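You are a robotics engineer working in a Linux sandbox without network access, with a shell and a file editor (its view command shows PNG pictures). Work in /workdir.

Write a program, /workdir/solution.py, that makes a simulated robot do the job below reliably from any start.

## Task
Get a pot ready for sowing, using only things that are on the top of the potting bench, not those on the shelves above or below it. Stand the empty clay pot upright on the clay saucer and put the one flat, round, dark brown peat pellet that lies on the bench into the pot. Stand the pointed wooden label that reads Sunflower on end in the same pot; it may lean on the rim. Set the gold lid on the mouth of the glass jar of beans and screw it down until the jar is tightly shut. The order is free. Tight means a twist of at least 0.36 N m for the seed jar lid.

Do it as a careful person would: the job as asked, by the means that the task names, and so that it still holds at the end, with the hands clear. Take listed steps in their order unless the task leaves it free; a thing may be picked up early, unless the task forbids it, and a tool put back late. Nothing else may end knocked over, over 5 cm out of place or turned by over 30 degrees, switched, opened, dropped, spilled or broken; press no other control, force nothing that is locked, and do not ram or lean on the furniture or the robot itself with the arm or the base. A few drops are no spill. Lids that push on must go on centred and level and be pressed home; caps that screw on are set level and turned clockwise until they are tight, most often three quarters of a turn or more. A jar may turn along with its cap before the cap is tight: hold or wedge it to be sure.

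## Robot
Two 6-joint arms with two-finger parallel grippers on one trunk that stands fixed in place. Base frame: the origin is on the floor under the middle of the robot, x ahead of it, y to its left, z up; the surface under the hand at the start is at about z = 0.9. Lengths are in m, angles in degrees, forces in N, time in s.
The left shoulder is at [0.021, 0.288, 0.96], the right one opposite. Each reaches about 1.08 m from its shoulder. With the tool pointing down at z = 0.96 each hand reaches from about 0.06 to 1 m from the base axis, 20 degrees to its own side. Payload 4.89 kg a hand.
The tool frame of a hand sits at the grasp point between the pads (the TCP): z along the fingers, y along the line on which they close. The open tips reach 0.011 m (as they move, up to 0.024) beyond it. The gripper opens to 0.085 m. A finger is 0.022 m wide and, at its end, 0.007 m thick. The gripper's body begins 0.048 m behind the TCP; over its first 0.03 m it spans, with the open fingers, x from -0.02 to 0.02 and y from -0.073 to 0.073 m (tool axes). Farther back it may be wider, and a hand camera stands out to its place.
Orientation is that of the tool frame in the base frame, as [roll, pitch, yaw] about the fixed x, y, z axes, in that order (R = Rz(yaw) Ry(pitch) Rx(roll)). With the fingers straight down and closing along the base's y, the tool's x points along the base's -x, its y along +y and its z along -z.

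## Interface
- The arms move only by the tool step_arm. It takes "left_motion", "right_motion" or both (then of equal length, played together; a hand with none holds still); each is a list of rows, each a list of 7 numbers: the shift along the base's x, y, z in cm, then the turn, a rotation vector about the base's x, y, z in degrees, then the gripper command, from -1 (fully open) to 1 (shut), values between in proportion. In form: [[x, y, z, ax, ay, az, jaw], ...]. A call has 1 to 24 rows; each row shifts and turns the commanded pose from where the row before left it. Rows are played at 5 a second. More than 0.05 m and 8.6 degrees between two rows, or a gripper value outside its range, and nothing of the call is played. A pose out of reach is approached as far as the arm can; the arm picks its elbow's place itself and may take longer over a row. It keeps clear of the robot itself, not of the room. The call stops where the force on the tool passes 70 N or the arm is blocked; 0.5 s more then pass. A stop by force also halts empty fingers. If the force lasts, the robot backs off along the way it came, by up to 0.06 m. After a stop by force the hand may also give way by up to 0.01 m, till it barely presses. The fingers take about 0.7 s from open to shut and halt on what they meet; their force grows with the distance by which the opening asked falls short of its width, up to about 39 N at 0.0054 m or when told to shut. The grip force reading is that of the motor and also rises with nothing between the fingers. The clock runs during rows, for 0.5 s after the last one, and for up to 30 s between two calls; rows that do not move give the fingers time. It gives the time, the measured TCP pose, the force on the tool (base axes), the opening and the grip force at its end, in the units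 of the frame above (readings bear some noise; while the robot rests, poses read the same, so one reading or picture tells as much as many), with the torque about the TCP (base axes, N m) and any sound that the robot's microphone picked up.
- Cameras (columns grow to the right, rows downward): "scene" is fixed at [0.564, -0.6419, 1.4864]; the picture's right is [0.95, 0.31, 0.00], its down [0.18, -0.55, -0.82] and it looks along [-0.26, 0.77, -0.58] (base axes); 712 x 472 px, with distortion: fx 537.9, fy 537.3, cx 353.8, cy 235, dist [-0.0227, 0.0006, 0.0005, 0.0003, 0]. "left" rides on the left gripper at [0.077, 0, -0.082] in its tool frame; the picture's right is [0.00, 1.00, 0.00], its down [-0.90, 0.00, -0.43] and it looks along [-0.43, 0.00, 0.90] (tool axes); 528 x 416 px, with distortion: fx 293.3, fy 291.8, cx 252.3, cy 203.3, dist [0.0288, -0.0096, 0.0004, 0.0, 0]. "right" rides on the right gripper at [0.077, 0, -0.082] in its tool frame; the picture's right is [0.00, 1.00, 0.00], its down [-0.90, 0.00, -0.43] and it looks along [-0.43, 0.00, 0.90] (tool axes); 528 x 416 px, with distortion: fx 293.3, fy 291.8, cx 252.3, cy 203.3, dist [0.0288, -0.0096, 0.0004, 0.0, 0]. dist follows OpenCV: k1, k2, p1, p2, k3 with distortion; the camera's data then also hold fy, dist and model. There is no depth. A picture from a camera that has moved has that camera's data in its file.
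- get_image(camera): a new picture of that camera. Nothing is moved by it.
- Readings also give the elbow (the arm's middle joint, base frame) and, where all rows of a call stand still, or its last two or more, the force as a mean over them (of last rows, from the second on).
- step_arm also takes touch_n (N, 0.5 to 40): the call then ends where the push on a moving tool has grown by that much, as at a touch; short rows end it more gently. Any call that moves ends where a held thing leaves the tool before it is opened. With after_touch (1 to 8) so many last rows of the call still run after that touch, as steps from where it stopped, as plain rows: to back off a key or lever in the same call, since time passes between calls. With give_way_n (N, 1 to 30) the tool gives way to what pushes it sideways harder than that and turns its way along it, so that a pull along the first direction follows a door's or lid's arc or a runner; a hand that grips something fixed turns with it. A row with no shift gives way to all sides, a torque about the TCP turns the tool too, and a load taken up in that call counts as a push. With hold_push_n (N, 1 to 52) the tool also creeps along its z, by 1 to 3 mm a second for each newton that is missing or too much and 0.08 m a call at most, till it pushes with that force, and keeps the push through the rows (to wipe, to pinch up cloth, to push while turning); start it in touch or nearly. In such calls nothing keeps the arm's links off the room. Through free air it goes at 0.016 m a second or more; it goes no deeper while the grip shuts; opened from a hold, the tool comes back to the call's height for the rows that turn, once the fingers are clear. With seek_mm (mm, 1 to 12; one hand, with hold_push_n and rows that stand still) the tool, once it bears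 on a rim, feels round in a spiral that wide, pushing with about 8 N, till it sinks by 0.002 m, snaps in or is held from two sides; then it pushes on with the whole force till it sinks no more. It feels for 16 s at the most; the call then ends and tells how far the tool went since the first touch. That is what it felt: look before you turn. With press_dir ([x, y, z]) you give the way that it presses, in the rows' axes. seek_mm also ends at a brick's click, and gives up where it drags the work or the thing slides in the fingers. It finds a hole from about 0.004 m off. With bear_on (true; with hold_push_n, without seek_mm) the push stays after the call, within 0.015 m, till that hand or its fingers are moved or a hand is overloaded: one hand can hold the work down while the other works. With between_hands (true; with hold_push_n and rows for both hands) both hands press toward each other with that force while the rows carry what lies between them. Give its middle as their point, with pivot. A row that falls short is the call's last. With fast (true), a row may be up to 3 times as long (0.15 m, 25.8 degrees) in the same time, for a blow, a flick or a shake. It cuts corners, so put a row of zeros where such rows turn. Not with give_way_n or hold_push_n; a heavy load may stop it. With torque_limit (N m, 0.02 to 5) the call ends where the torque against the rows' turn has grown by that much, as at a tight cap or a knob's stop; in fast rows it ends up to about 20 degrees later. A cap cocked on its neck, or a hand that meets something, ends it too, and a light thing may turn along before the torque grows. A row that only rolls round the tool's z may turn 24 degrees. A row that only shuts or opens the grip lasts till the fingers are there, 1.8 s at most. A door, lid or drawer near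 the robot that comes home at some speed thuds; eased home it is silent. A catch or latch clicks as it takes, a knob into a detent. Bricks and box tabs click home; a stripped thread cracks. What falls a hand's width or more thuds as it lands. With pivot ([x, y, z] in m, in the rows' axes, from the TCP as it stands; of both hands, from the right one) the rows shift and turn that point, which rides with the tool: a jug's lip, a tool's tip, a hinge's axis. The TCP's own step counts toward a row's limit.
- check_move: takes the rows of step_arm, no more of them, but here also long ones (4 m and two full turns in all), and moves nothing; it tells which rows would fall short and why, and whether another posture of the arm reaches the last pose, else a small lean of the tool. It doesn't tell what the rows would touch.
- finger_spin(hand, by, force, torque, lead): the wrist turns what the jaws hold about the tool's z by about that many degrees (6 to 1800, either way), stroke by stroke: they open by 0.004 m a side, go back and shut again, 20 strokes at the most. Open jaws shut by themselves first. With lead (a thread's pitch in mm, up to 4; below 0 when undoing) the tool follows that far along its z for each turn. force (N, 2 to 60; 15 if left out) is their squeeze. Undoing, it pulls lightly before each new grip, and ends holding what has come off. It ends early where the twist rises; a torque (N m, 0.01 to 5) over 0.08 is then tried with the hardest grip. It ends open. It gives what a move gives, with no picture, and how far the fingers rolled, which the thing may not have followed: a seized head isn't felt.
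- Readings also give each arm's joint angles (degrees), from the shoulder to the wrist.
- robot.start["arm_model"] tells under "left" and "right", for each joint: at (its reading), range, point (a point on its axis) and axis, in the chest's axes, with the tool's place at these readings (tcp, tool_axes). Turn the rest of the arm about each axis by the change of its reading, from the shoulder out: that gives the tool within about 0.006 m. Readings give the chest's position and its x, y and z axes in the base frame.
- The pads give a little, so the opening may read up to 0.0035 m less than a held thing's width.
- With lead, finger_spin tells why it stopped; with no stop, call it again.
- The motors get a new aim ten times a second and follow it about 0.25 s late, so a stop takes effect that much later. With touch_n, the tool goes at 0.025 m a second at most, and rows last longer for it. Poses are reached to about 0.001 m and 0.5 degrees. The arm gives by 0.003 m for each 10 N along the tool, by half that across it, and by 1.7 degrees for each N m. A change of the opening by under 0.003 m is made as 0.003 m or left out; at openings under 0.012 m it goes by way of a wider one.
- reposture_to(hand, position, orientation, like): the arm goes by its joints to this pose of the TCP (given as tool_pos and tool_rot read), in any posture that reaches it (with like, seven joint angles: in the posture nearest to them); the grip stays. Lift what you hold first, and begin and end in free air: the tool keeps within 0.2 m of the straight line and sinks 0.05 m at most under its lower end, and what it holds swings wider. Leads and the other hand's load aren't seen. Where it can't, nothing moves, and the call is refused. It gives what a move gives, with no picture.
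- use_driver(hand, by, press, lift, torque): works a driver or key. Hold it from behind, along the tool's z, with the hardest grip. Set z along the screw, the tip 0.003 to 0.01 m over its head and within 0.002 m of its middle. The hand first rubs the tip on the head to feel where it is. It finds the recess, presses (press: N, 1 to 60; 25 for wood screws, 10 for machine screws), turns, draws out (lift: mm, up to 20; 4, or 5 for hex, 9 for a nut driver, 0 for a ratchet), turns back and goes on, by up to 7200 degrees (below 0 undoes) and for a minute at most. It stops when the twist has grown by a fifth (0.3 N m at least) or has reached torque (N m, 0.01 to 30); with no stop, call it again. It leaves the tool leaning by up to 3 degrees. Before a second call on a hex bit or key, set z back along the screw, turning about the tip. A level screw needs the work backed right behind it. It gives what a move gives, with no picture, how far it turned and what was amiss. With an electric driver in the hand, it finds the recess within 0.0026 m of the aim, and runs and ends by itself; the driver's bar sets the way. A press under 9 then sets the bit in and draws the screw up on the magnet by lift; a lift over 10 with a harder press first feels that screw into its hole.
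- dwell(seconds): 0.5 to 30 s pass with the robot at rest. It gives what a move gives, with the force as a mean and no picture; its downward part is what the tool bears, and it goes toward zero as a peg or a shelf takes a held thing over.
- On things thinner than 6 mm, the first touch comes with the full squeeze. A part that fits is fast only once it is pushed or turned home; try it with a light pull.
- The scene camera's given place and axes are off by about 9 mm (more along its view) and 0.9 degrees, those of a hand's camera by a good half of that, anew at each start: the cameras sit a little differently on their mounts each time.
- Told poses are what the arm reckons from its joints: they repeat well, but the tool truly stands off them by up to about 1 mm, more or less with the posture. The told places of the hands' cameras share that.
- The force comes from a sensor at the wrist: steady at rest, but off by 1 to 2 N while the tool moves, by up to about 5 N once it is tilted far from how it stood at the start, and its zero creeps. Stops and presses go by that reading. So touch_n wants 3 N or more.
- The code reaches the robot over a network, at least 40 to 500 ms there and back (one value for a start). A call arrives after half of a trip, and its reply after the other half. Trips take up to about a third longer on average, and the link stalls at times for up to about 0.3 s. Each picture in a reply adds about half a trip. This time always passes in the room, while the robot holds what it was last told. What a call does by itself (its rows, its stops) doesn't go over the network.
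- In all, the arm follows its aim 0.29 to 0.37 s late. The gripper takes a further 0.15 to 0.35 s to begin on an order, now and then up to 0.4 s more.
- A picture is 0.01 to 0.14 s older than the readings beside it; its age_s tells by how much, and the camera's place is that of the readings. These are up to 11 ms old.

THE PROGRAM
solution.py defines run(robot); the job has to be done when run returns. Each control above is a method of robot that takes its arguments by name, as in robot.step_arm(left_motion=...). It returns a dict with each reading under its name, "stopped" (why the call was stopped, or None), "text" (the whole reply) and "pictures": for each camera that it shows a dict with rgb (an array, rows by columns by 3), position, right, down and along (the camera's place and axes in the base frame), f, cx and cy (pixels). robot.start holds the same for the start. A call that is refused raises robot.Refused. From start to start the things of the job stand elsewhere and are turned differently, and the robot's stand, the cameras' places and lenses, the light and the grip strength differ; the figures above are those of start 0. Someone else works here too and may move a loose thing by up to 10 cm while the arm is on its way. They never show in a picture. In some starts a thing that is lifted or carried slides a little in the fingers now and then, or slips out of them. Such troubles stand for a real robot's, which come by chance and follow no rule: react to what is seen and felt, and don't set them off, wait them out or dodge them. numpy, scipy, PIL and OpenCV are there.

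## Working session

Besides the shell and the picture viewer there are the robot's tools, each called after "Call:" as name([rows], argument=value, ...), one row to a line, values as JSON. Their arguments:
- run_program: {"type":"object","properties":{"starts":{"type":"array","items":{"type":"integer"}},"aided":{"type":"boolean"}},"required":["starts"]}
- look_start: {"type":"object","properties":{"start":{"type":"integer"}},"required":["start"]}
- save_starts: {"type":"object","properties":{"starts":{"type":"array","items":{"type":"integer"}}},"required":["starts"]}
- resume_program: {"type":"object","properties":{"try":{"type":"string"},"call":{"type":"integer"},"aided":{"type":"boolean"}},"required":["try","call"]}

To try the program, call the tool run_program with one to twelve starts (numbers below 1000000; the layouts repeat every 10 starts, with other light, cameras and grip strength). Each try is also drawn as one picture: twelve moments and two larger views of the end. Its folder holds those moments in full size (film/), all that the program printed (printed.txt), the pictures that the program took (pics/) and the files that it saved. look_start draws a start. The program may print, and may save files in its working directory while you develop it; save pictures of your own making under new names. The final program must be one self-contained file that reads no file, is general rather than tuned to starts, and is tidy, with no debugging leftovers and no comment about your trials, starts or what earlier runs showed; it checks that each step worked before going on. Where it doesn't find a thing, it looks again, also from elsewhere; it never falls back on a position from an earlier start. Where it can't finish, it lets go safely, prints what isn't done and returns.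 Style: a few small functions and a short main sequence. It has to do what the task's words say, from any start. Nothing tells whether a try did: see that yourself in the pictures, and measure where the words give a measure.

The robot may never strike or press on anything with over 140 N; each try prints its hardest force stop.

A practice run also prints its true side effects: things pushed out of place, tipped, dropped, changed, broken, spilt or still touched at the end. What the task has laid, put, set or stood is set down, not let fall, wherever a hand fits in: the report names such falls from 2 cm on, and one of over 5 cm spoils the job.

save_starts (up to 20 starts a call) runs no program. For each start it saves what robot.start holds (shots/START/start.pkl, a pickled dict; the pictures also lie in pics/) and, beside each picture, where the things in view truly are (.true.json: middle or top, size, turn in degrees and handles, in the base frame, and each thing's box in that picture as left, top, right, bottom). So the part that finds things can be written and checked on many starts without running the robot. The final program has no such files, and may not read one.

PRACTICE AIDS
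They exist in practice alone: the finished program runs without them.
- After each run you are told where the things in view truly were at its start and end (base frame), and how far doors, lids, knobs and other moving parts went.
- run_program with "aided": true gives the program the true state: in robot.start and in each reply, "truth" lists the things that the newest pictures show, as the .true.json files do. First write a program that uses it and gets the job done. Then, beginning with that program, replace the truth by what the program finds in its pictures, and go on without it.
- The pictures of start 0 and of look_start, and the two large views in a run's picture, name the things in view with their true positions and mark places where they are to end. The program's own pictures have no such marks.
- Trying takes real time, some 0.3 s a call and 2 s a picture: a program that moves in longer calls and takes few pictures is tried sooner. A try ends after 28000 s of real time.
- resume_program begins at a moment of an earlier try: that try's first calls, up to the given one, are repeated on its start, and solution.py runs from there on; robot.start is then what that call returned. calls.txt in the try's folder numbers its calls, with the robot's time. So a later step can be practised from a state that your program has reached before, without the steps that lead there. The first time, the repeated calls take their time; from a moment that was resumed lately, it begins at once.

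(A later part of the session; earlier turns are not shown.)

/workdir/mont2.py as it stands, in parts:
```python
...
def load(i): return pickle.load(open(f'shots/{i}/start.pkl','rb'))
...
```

Call:
run_program(starts=[0], aided=true)

```text
start 0: the program ran to its end; ended at 136 s after 61 calls; force stops 0; side effects: plant tag is still touched; picture: runs/006_start0/film.png
truly, at the start (base frame, m): clay pot middle [0.355, -0.059, 0.937], turned -105.0 degrees; clay saucer middle [0.583, -0.063, 0.907], turned 156.0 degrees; peat pellet middle [0.458, 0.039, 0.904], turned -153.0 degrees; plant label middle [0.401, -0.202, 0.901], turned -90.0 degrees; seed jar middle [0.547, 0.082, 0.944], turned -62.0 degrees; seed jar lid middle [0.45, 0.25, 0.906], turned -180.0 degrees; heat mat dial middle [0.712, 0.258, 0.94], turned to -60.0 degrees (shut -60.0, open 60.0); seedling tray middle [0.46, 0.47, 0.934], turned -180.0 degrees; garden trowel middle [0.478, -0.38, 0.913], turned -172.0 degrees
truly, at the end (base frame, m): clay pot middle [0.355, -0.059, 0.937], turned -105.0 degrees; clay saucer middle [0.583, -0.063, 0.907], turned 156.0 degrees; peat pellet middle [0.458, 0.039, 0.904], turned -153.0 degrees; plant label middle [0.422, -0.13, 1.007], turned -93.0 degrees; seed jar middle [0.552, 0.082, 0.944], turned -63.0 degrees; seedling tray middle [0.46, 0.47, 0.934], turned -180.0 degrees; garden trowel middle [0.478, -0.38, 0.913], turned -172.0 degrees; seed jar lid middle [0.552, 0.082, 0.985], turned -86.0 degrees; spider plant middle [0.789, -0.173, 0.975], turned -180.0 degrees; heat mat dial middle [0.712, 0.258, 0.94], turned to -60.0 degrees (shut -60.0, open 60.0); heat mat middle [0.73, 0.398, 0.916], turned -90.0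 degrees
truly, parts that move: heat mat dial turns from -60 (shut) to 60 (open) degrees: -60 at the start, -60 to -60 on the way, -60 at the end
.2] T [-0.04, 0.03, 0.17] w 0.0576 ff 38.3 stop 
     {'name': 'seed jar', 'centre': [0.552, 0.082, 0.944], 'yaw': -63.0, 'tilt': 0, 'foot_top_z': [0.9, 0.988]}
     {'name': 'seed jar lid', 'centre': [0.552, 0.082, 0.985], 'yaw': -29.0, 'tilt': 0, 'foot_top_z': [0.979, 0.991]}
    | left joints allow a turn about the tool's z of: [40.0, -300.0]
turn t 82.8 [0.5516, 0.0821, 0.9958] [-179.9, 0.0, 37.9] F [-0.5, 1.9, 0.3] T [0.03, 0.03, -0.45] w 0.0576 ff 38.7 stop stopped in row 9 (left hand): the torque grew by the amount asked; the commanded pose is n
     {'name': 'seed jar', 'centre': [0.551, 0.082, 0.944], 'yaw': -62.0, 'tilt': 0, 'foot_top_z': [0.9, 0.988]}
     {'name': 'seed jar lid', 'centre': [0.551, 0.082, 0.985], 'yaw': -85.0, 'tilt': 0, 'foot_top_z': [0.979, 0.991]}
    | left joints allow a turn about the tool's z of: [50.0, -290.0] / stopped in row 9 (left hand): the torque grew by the amount asked; the commanded pose is now the measured one
table t 108.7 [0.4199, -0.1657, 0.9237] [-180.0, -0.2, 87.4] F [0.6, 0.2, 0.5] T [0.0, 0.05, 0.03] w 0.0304 ff 0.1 stop stopped in row 6 (right hand): the force on the tool changed by as much as was asked; the 
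label t 110.3 [0.4201, -0.1658, 0.9244] [-180.0, -0.2, 87.4] F [1.2, -0.3, 2.2] T [0.01, 0.07, 0.03] w 0.018 ff 38.9 stop 
up t 112.0 [0.4203, -0.1659, 0.9385] [-180.0, -0.2, 87.4] F [0.4, -0.7, -0.8] T [0.11, 0.05, -0.01] w 0.018 ff 38.6 stop 
     {'name': 'plant label', 'centre': [0.422, -0.13, 0.916], 'yaw': -92.0, 'tilt': 0, 'foot_top_z': [0.914, 0.917]}
yawed t 115.1 [0.4204, -0.1659, 0.9384] [179.9, 0.3, 87.4] F [0.2, 0.1, -0.4] T [-0.03, 0.02, -0.01] w 0.018 ff 38.8 stop 
     {'name': 'plant label', 'centre': [0.422, -0.131, 0.915], 'yaw': -93.0, 'tilt': 1, 'foot_top_z': [0.913, 0.917]}
yawed t 118.1 [0.4204, -0.166, 0.9382] [-179.9, -0.1, 86.9] F [0.3, 0.1, -0.2] T [0.0, 0.03, 0.01] w 0.018 ff 38.3 stop 
     {'name': 'plant label', 'centre': [0.422, -0.13, 0.915], 'yaw': -93.0, 'tilt': 0, 'foot_top_z': [0.914, 0.917]}
tilted t 122.1 [0.4201, -0.1664, 1.03] [179.9, 62.2, 87.1] F [0.7, -1.3, -2.7] T [-0.26, 0.06, -0.18] w 0.018 ff 38.5 stop 
     {'name': 'plant label', 'centre': [0.42, -0.17, 0.988], 'yaw': -93.0, 'tilt': 62, 'foot_top_z': [0.938, 1.037]}
back t 135.8 [0.421, -0.1651, 1.0297] [-179.9, -0.1, 87.1] F [0.6, -0.3, 0.1] T [0.04, 0.07, 0.0] w 0.018 ff 38.3 stop 
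     {'name': 'plant label', 'centre': [0.422, -0.13, 1.007], 'yaw': -93.0, 'tilt': 0, 'foot_top_z': [1.005, 1.009]}
```

```bash
cd /workdir; d=$(ls -d runs/* | tail -1); head -n -12 $d/printed.txt | grep -v "joints allow a turn about the tool's z of: \[[-0-9., ]*\]$" | sed "s/'name': //; s/'centre': //; s/'foot_top_z'//" | cut -c1-330
```

```text
touch t 19.4 [0.5475, 0.082, 1.0042] [179.8, 0.0, 95.2] F [-0.3, -0.2, 0.3] T [0.04, -0.02, 0.02] w 0.0576 ff 38.4 stop stopped in row 11 (left hand): the force on the tool changed by as much as was asked; the 
seek t 36.9 [0.5509, 0.0825, 1.0042] [179.9, -0.1, 94.5] F [-1.2, 1.9, 4.2] T [0.1, 0.0, 0.01] w 0.0576 ff 38.7 stop 
    | left joints allow a turn about the tool's z of: [110.0, -230.0] / the left tool went since the first touch: [0.0034, 0.0005, 0.0001]
     {'seed jar', [0.551, 0.083, 0.944], 'yaw': -62.0, 'tilt': 0, : [0.9, 0.988]}
     {'seed jar lid', [0.551, 0.083, 0.988], 'yaw': 179.0, 'tilt': 0, : [0.981, 0.994]}
pre t 41.5 [0.5071, 0.0061, 0.9557] [-179.6, 60.0, -119.6] F [-0.1, 0.7, 0.7] T [-0.03, 0.01, -0.13] w 0.0851 ff 0.0 stop 
at t 46.0 [0.5461, 0.0756, 0.9546] [-179.6, 59.9, -119.6] F [-0.8, 0.0, 0.3] T [0.04, -0.08, -0.18] w 0.0851 ff 0.1 stop 
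hold t 49.5 [0.5472, 0.0756, 0.9548] [-179.8, 60.1, -119.7] F [-0.1, -0.3, 0.9] T [-0.14, -0.17, -0.21] w 0.0583 ff 38.3 stop 
L t 49.5 [0.5511, 0.0821, 1.0042] [179.9, -0.1, 94.5] F [-0.4, 0.3, 4.5] T [0.13, 0.06, 0.0] w 0.0576 ff 38.7 stop 
     {'seed jar', [0.551, 0.082, 0.944], 'yaw': -62.0, 'tilt': 0, : [0.9, 0.988]}
     {'seed jar lid', [0.551, 0.082, 0.988], 'yaw': 179.0, 'tilt': 0, : [0.981, 0.994]}
every row is in reach
every row is in reach
turn t 53.4 [0.551, 0.0822, 1.0034] [180.0, 0.0, 25.2] F [-2.1, 1.9, 6.8] T [0.14, 0.01, 0.07] w 0.0576 ff 38.4 stop 
     {'seed jar', [0.551, 0.082, 0.944], 'yaw': -63.0, 'tilt': 0, : [0.9, 0.988]}
     {'seed jar lid', [0.551, 0.082, 0.987], 'yaw': 110.0, 'tilt': 0, : [0.981, 0.993]}
turn t 63.5 [0.5508, 0.0824, 1.0001] [180.0, -0.1, 25.0] F [-1.4, 1.8, 9.3] T [0.05, 0.02, 0.06] w 0.058 ff 38.8 stop 
     {'seed jar', [0.551, 0.082, 0.944], 'yaw': -63.0, 'tilt': 0, : [0.9, 0.988]}
     {'seed jar lid', [0.551, 0.082, 0.986], 'yaw': 40.0, 'tilt': 0, : [0.98, 0.992]}
turn t 73.2 [0.5506, 0.0823, 0.9969] [-179.9, -0.1, 25.6] F [0.5, 0.9, 6.2] T [-0.04, 0.03, 0.17] w 0.0576 ff 38.3 stop 
     {'seed jar', [0.552, 0.082, 0.944], 'yaw': -63.0, 'tilt': 0, : [0.9, 0.988]}
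     {'seed jar lid', [0.552, 0.082, 0.985], 'yaw': -29.0, 'tilt': 0, : [0.979, 0.991]}
turn t 82.8 [0.5516, 0.0821, 0.9958] [-179.9, 0.0, 37.9] F [-0.5, 1.9, 0.3] T [0.03, 0.03, -0.45] w 0.0576 ff 38.7 stop stopped in row 9 (left hand): the torque grew by the amount asked; the commanded pose is n
     {'seed jar', [0.551, 0.082, 0.944], 'yaw': -62.0, 'tilt': 0, : [0.9, 0.988]}
     {'seed jar lid', [0.551, 0.082, 0.985], 'yaw': -85.0, 'tilt': 0, : [0.979, 0.991]}
    | left joints allow a turn about the tool's z of: [50.0, -290.0] / stopped in row 9 (left hand): the torque grew by the amount asked; the commanded pose is now the measured one
```

```bash
cd /workdir; mkdir -p src; cat > src/00_head.py <<'E'
"""Prepare a pot for sowing and shut the bean jar, with two arms and their hand cameras.

A pose is [x, y, z, yaw, tilt]: the fingers always close along a level line, yaw is their heading and
tilt their lean from straight down towards that heading. The camera is behind or below the fingers.
"""
import cv2
import numpy as np
from scipy import ndimage
from scipy.optimize import least_squares
from scipy.spatial.transform import Rotation

BENCH = 0.9                        # height of the bench top
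SHELF_X, SHELF_Z = 0.64, 1.334     # beyond this x a shelf may hang this low
WORK_AREA = (0.26, 0.88, -0.50, 0.48)
HOVER = 1.022                      # tool height that clears all things and still fits under the shelf
OPEN = 0.085
UP = np.array([0.0, 0.0, 1.0])

# Outlines of the round things: (radius, height over the foot) of their rings.
RINGS = {
    "pot": [(0.026, 0.0), (0.040, 0.058), (0.040, 0.074)],
    "saucer": [(0.036, 0.0), (0.052, 0.014)],
    "pellet": [(0.020, 0.0), (0.020, 0.009)],
    "lid": [(0.029, 0.0), (0.029, 0.012)],
    "jar": [(0.030, 0.0), (0.030, 0.075), (0.027, 0.088)],
}
LABEL_LENGTH, LABEL_WIDTH, LABEL_POINT = 0.110, 0.018, 0.016


class Setback(Exception):
    """A step did not go as planned and has to be tried again."""


def heading(degrees):
    a = np.radians(degrees)
    return np.stack([np.cos(a), np.sin(a), np.zeros_like(a)], -1)


def wrap(degrees):
    return (degrees + 180.0) % 360.0 - 180.0


def gap(a, b):
    return float(np.hypot(a[0] - b[0], a[1] - b[1]))

E
cat > src/20_arm.py <<'E'

# ---------------------------------------------------------------- arm model

def tool_axes(poses):
    """Rotation matrices (columns: the tool's x, y, z) of poses."""
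    ahead, tilt = heading(poses[..., 3]), np.radians(poses[..., 4:5])
    y, z = np.cross(UP, ahead), ahead * np.sin(tilt) - UP * np.cos(tilt)
    return np.stack([np.cross(y, z), y, z], -1)


def tip_reach(opening):
    """How far the fingertips reach beyond the TCP."""
    return np.interp(opening, [0.018, 0.03, 0.04, 0.058, 0.07, 0.085], [0.0243, 0.0237, 0.0225, 0.0192, 0.0161, 0.0106])


def hand_balls(opening):
    """The gripper, its camera and the wrist as balls (x, y, z, radius) in the tool frame."""
    half, tip = opening / 2, tip_reach(opening)
    balls = [(0, 0, -0.075, 0.025), (-0.044, 0, -0.107, 0.022), (0.083, 0, -0.094, 0.019)]
    balls += [(0, 0, z, 0.041) for z in (-0.125, -0.16, -0.2, -0.235, -0.261)]
    for s in (-1, 1):
        balls += [(x, s * (half + 0.005), z, 0.006) for x in (-0.006, 0.006) for z in (tip - 0.006, tip - 0.022)]
        balls += [(0, s * (half + 0.013), -0.038, 0.019), (0, s * 0.05, -0.058, 0.021), (0, s * 0.048, -0.082, 0.021)]
    return np.array(balls)


def arm_balls(sign, poses, tool_balls):
    """Centres and radii of balls that cover an arm at poses, and how far (m) its joints are from their limits."""
    axes = tool_axes(poses)
    shoulder = np.array([0.06, 0.42 * sign, 0.96])
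    wrist = poses[..., :3] - 0.242 * axes[..., 2]
    out = wrist - shoulder
    offset = np.arcsin(np.clip(0.134 / np.hypot(out[..., 0], out[..., 1]), -1, 1))
    radial = heading(np.degrees(np.arctan2(out[..., 1], out[..., 0]) + sign * offset))
    inward = sign * np.cross(radial, UP)
    link = sign * np.cross(inward, axes[..., 2])
    bend = np.linalg.norm(link, axis=-1)
    link = link / bend[..., None]
    knuckle = wrist - 0.1 * link
    forearm_end = knuckle - 0.127 * inward
    far, high = np.sum((forearm_end - shoulder) * radial, -1), forearm_end[..., 2] - shoulder[2]
    span = np.hypot(far, high)
    lift = np.arctan2(high, far) + np.arccos(np.clip((span**2 + 0.425**2 - 0.392**2) / (0.85 * span), -1, 1))
    elbow = shoulder + 0.425 * (np.cos(lift)[..., None] * radial + np.sin(lift)[..., None] * UP)
    roll = np.arccos(np.clip(-np.sum(axes[..., 0] * link, -1), -1, 1))
    slack = np.min([0.808 - span, span - 0.2, far - 0.1, (bend - 0.3) / 4, (np.radians(168) - roll) / 2], axis=0)
    upper = 0.138 * inward
    tubes = [(wrist, knuckle, 2, 0.045), (knuckle, forearm_end, 3, 0.048), (forearm_end, elbow, 7, 0.046),
             (elbow, elbow + upper, 2, 0.064), (elbow + upper, shoulder + upper, 5, 0.062)]
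    links = np.stack([a + (b - a) * (i + 1) / n for a, b, n, _ in tubes for i in range(n)], -2)
    hand = poses[..., None, :3] + np.einsum("...ij,kj->...ki", axes, tool_balls[:, :3])
    radii = np.r_[tool_balls[:, 3], [r for _, _, n, r in tubes for _ in range(n)]]
    return np.concatenate([hand, links], -2), radii, slack


def between(waypoints, count):
    """Poses spread along the straight pieces through waypoints (..., n, 5), count to a piece."""
    share = np.linspace(0, 1, count + 1)[1:, None]
    starts, ends = waypoints[..., :-1, None, :], waypoints[..., 1:, None, :]
    return (starts + (ends - starts) * share).reshape(*waypoints.shape[:-2], -1, 5)


class Hand:
    """One arm: its readings, its straight moves and its camera."""

    def __init__(self, robot, side):
        self.robot, self.side, self.sign = robot, side, 1 if side == "left" else -1
        self.reply = robot.start
        self.asked_width = OPEN
        self.load = np.zeros((0, 4))       # balls that cover what it holds, in the tool frame
        self.mount = np.zeros(6)           # correction of the camera's place and turn, in its own axes
        self.calibrated = False
        self.wood = None                   # the bench's colour as this camera shows it

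    def read(self, name):
        return np.array(self.reply[f"{self.side}_{name}"])

    @property
    def width(self):
        return float(self.read("grip_width"))

    @property
    def turn(self):
        return Rotation.from_euler("xyz", self.read("tool_rot"), degrees=True)

    @property
    def pose(self):
        _, y, z = self.turn.as_matrix().T
        yaw = np.degrees(np.arctan2(-y[0], y[1]))
        return self.unwound([*self.read("tool_pos"), yaw, np.degrees(np.arctan2(z @ heading(yaw), -z[2]))])

    def unwound(self, pose):
        """The pose with its yaw counted so that turning to it does not cross the wrist's stop."""
        pose = np.array(pose, float)
        dx, dy = pose[..., 0] - 0.06, pose[..., 1] - 0.42 * self.sign
        middle = np.degrees(np.arctan2(dy, dx) + self.sign * np.arcsin(np.clip(0.134 / np.hypot(dx, dy), -1, 1)))
        pose[..., 3] = middle + wrap(pose[..., 3] - middle)
        return pose

    def balls(self, poses, opening=None):
        opening = self.width if opening is None else opening
        return arm_balls(self.sign, poses, np.vstack([hand_balls(opening), self.load]))

    def play(self, steps, **options):
        """Play rows (shift in m, turn in degrees). Returns why the robot stopped early, or None."""
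        jaw = float(np.clip(1 - 2 * self.asked_width / OPEN, -1, 1))
        rows = [[*(100 * float(v) for v in step[:3]), *map(float, step[3:]), jaw] for step in steps]
        for first in range(0, len(rows), 24):
            self.reply = self.robot.step_arm(**{f"{self.side}_motion": rows[first:first + 24]}, **options)
            if self.reply["stopped"]:
                break
        return self.reply["stopped"]

    def move(self, goal, pace=0.03, turn_pace=7.0, **options):
        """Go straight to a pose by at most pace (m) and turn_pace (degrees) a row."""
        start, goal = self.pose, self.unwound(goal)
        change = goal - start
        count = int(max(np.linalg.norm(change[:3]) / pace, np.linalg.norm(change[3:]) / turn_pace)) + 1
        poses = np.vstack([start, between(np.array([start, goal]), count)])
        turns = Rotation.concatenate([self.turn, Rotation.from_matrix(tool_axes(poses[1:]))])
        spins = (turns[1:] * turns[:-1].inv()).as_rotvec(degrees=True)
        return self.play(np.hstack([np.diff(poses[:, :3], axis=0), spins]), **options)

    def glide(self, goal, pace=0.03, exact=False):
        """A move that must not meet anything."""
        for _ in range(3 if exact else 1):
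            stopped = self.move(goal, pace)
            if stopped:
                raise Setback(stopped)
            if np.linalg.norm(self.pose[:3] - goal[:3]) < 0.0004:
                break

    def feel(self, goal, pace=0.002, force=4.0):
        """Go slowly towards a pose. Returns whether the tool touched something on the way."""
        return bool(self.move(goal, pace, touch_n=force))

    def grip(self, width):
        self.asked_width = width
        self.play(np.zeros((1, 6)))
        return self.width


def shifted(pose, offset):
    return np.array(pose, float) + np.r_[offset, 0.0, 0.0]

E
cat > src/30_room.py <<'E'

# ---------------------------------------------------------------- keeping clear

GRID_ORIGIN, GRID_CELL, GRID_SHAPE = np.array([0.20, -0.70, BENCH]), 0.01, (80, 140, 30)


class Room:
    """Both hands and what is known of the bench: the things of the job and the clutter round them."""

    def __init__(self, robot):
        self.left, self.right = Hand(robot, "left"), Hand(robot, "right")
        self.places = {}                               # name -> [x, y, z of the foot, yaw]
        self.clutter = np.ones(GRID_SHAPE)             # distance from each cell to other things on the bench
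        self.random = np.random.default_rng(0)

    def other(self, hand):
        return self.right if hand is self.left else self.left

    def posts(self, ignore):
        """The things of the job as upright cylinders (x, y, radius, top)."""
        posts = []
        for name, (x, y, z, _) in self.places.items():
            if name in ignore:
                continue
            if name in RINGS:
                posts.append((x, y, max(r for r, _ in RINGS[name]), z + RINGS[name][-1][1] + 0.005 * (name == "jar")))
            elif z > BENCH + 0.005:
                posts.append((x, y, 0.055, z + LABEL_LENGTH))
        return posts

    def clearance(self, hand, poses, ignore=(), opening=None, other_pose=None):
        """Least distance (m) of an arm at poses from the sure obstacles, and from the roughly known clutter."""
        centres, radii, slack = hand.balls(poses, opening)
        x, y, z = np.moveaxis(centres, -1, 0)
        under, before = SHELF_Z - z, SHELF_X - x
        shelf = np.where((under > 0) & (before > 0), np.hypot(under, before), np.maximum(under, before))
        room = np.minimum(shelf + 0.008, np.minimum(0.89 - x, 0.66 - np.abs(y) + np.maximum(0.25 - x, 0)))
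        room = np.minimum(room, z - BENCH + 0.008 * (radii < 0.015))
        for px, py, radius, top in self.posts(ignore):
            beside, above = np.hypot(x - px, y - py) - radius, z - top
            room = np.minimum(room, np.where((beside > 0) & (above > 0), np.hypot(beside, above), np.maximum(beside, above)))
        if "arm" not in ignore:
            other = self.other(hand)
            for centre, radius in zip(*other.balls(other.pose if other_pose is None else other_pose)[:2]):
                if radius > 0.015:
                    room = np.minimum(room, np.linalg.norm(centres - centre, axis=-1) - radius - 0.01)
        cells = np.moveaxis((centres - GRID_ORIGIN) / GRID_CELL - 0.5, -1, 0)
        clutter = ndimage.map_coordinates(self.clutter, cells, order=1, mode="nearest") + np.maximum(cells[2] - GRID_SHAPE[2], 0) * GRID_CELL
        return np.minimum((room - radii).min(-1), slack + 0.008), (clutter - radii).min(-1)

    def risk(self, hand, poses, **conditions):
        """0 for poses with room to spare, about 1 at a touch, and growing fast beyond."""
        sure, rough = self.clearance(hand, poses, **conditions)
        return np.maximum(1 - sure / 0.015, 0)**2 + 0.3 * np.maximum(1 - rough / 0.015, 0)**2 + 10.0 * (sure < 0)

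    def route(self, hand, goal, ignore=(), climb_cost=0.0):
        """Waypoints of a clear way to a pose: straight, or bent at two points found by a random search."""
        start, goal = hand.pose, hand.unwound(goal)
        count = int(max(np.linalg.norm((goal - start)[:3]) / 0.04, np.abs(goal - start)[3:].max() / 18, 6))
        best = start + (goal - start) * np.linspace(0, 1, 4)[:, None]
        ends = self.risk(hand, np.array([start, goal]), ignore=ignore)
        if self.risk(hand, between(best, count), ignore=ignore).max() <= ends.min() + 0.02 and not climb_cost:
            return [goal]
        for spread in (1.0, 1.0, 0.6, 0.4, 0.25, 0.15, 0.08):
            ways = np.repeat(best[None], 120, 0)
            noise = self.random.normal(size=(119, 2, 5)) * (self.random.random((119, 2, 5)) < 0.6)
            ways[1:, 1:3] += noise * spread * [0.12, 0.12, 0.05, 45, 25]
            ways[..., 4] = np.clip(ways[..., 4], *sorted((start[4], goal[4])))
            ways[:, 1:3] = hand.unwound(ways[:, 1:3])
            poses = between(ways, count)
            pieces = np.linalg.norm(np.diff(ways, axis=1) * [1, 1, 1, 0.001, 0.002], axis=-1)
            along = np.repeat(pieces / count, count, 1)
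            risks = self.risk(hand, poses, ignore=ignore)
            cost = (along * (1 + 20 * risks + climb_cost * (poses[..., 2] - BENCH))).sum(1) + risks.max(1)
            best = ways[cost.argmin()]
        sure = self.clearance(hand, np.vstack([start, between(best, 2 * count)]), ignore=ignore)[0]
        if sure.min() < min(sure[0], 0) - 0.001:
            raise Setback(f"no clear way for the {hand.side} hand")
        return best[1:]

    def go(self, hand, goal, ignore=(), pace=0.035, exact=False, climb_cost=0.0):
        *bends, last = self.route(hand, goal, ignore, climb_cost)
        for waypoint in bends:
            hand.glide(waypoint, pace)
        hand.glide(last, pace, exact)

    def park(self, hand):
        spot = np.array([0.34, 0.40 * hand.sign, 1.16, 0.0, 0.0])
        if np.linalg.norm(hand.pose[:3] - spot[:3]) > 0.02:
            self.go(hand, spot, pace=0.045)

E
cat > exp/e6.py <<'E'
import pickle, time
NAMES = {'clay pot': 'pot', 'clay saucer': 'saucer', 'peat pellet': 'pellet', 'plant label': 'label', 'seed jar': 'jar', 'seed jar lid': 'lid'}
def run(robot):
    room = Room(robot); shots = []
    def note(r):
        out = {}
        for t in r['truth']:
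            if t['name'] in NAMES and 0.89 < t['centre'][2] < 1.1 and abs(t['centre'][1]) < 0.6:
                out[NAMES[t['name']]] = room.places[NAMES[t['name']]] = [*t['centre'][:2], t['foot_top_z'][0], t['yaw'] + 180]
        return out
    note(robot.start)
    def snap(h, tag):
        r = robot.get_image(camera=h.side); seen = note(r)
        p = dict(r['pictures'][h.side]); p['rgb'] = cv2.imencode('.png', p['rgb'])[1]
        shots.append(dict(tag=tag, side=h.side, pos=h.read('tool_pos'), rot=h.read('tool_rot'), width=h.width, pic=p, truth=dict(room.places), seen=seen))
    t0 = time.time()
    room.park(room.right)
    for h in (room.left, room.right):
        for x, y in ((0.38, 0.32), (0.54, 0.30), (0.54, 0.04), (0.38, 0.04)):
            room.go(h, [x, y * h.sign, 1.17, 0, 0], pace=0.045); snap(h, 'survey')
        room.park(h)
    for h, names in ((room.left, ('lid', 'jar')), (room.right, ('pot', 'saucer', 'pellet', 'label'))):
        for n in names:
            for k, (yaw, z, dx, dy) in enumerate(((0, HOVER, 0, 0), (0, HOVER, 0, 0), (-90, HOVER, 0, 0), (90, HOVER, 0, 0), (45, HOVER, .03, .04), (0, 0.96, 0, 0))):
                if z < 1 and n in ('jar', 'pot'): continue
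                c = room.places[n]
                try: room.go(h, [c[0] + dx, c[1] + dy, z, yaw, 0], pace=0.045); snap(h, n)
                except Setback as e: print(n, k, e)
        room.park(h)
    print('real', time.time() - t0)
    pickle.dump(shots, open('shots.pkl', 'wb'))
E
cat src/00_head.py src/20_arm.py src/30_room.py exp/e6.py > solution.py
python3 - <<'E'
import pickle,time,numpy as np
import solution as S
class R: pass
for i in (0,1,12):
    r=R(); r.start=pickle.load(open(f'shots/{i}/start.pkl','rb'))
    room=S.Room(r)
    for h in (room.left,room.right):
        c,rad,sl=h.balls(h.pose); print(h.pose.round(3), c[len(S.hand_balls(.085))+11].round(4), h.read('elbow'), sl, room.clearance(h,h.pose))
t=time.time(); print(np.round(room.route(room.left,[0.756,0.086,1.022,-120,0]),3),time.time()-t)
E
```

```text
[ 0.444  0.168  1.219 -0.     0.   ] [0.0166 0.4327 1.3826] [0.0151 0.4261 1.3828] 0.175 (np.float64(-0.0020000000000000573), np.float64(0.938))
[ 0.349 -0.169  1.281 -0.     0.   ] [-0.0365 -0.4561  1.3723] [-0.0389 -0.449   1.3719] 0.15871161118647945 (np.float64(-0.0020000000000000573), np.float64(0.938))
[0.47  0.068 1.221 0.1   0.1  ] [0.0948 0.4028 1.3832] [0.0921 0.397  1.3829] 0.1513110489609638 (np.float64(-0.0020000000000000573), np.float64(0.938))
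[ 0.512 -0.282  1.22  -0.    -0.1  ] [ 0.0298 -0.4203  1.3839] [ 0.03   -0.413   1.3841] 0.17499999997325338 (np.float64(-0.0020000000000000573), np.float64(0.938))
[0.506 0.382 1.198 0.    0.   ] [1.0000e-03 4.0680e-01 1.3807e+00] [0.0029 0.4002 1.3809] 0.175 (np.float64(-0.0020000000000000573), np.float64(0.938))
[ 0.512 -0.282  1.198 -0.1   -0.   ] [ 0.0257 -0.4203  1.3836] [ 0.026  -0.413   1.3841] 0.175 (np.float64(-0.0020000000000000573), np.float64(0.938))
[[ 5.4700e-01  3.1900e-01  1.1420e+00 -2.0389e+01  0.0000e+00]
 [ 6.2400e-01  2.1300e-01  1.0450e+00 -4.4918e+01  0.0000e+00]
 [ 7.5600e-01  8.6000e-02  1.0220e+00 -1.2000e+02  0.0000e+00]] 1.5854129791259766
```

```bash
cd /workdir; sed -i 's/room = np.minimum(room, z - BENCH + 0.008 \* (radii < 0.015))/room = np.minimum(room, z - BENCH + 0.008 * (radii < 0.015) + np.maximum(0.2 - x, 0))/' src/30_room.py; cat src/00_head.py src/20_arm.py src/30_room.py exp/e6.py > solution.py
```

```text
(no output)
```

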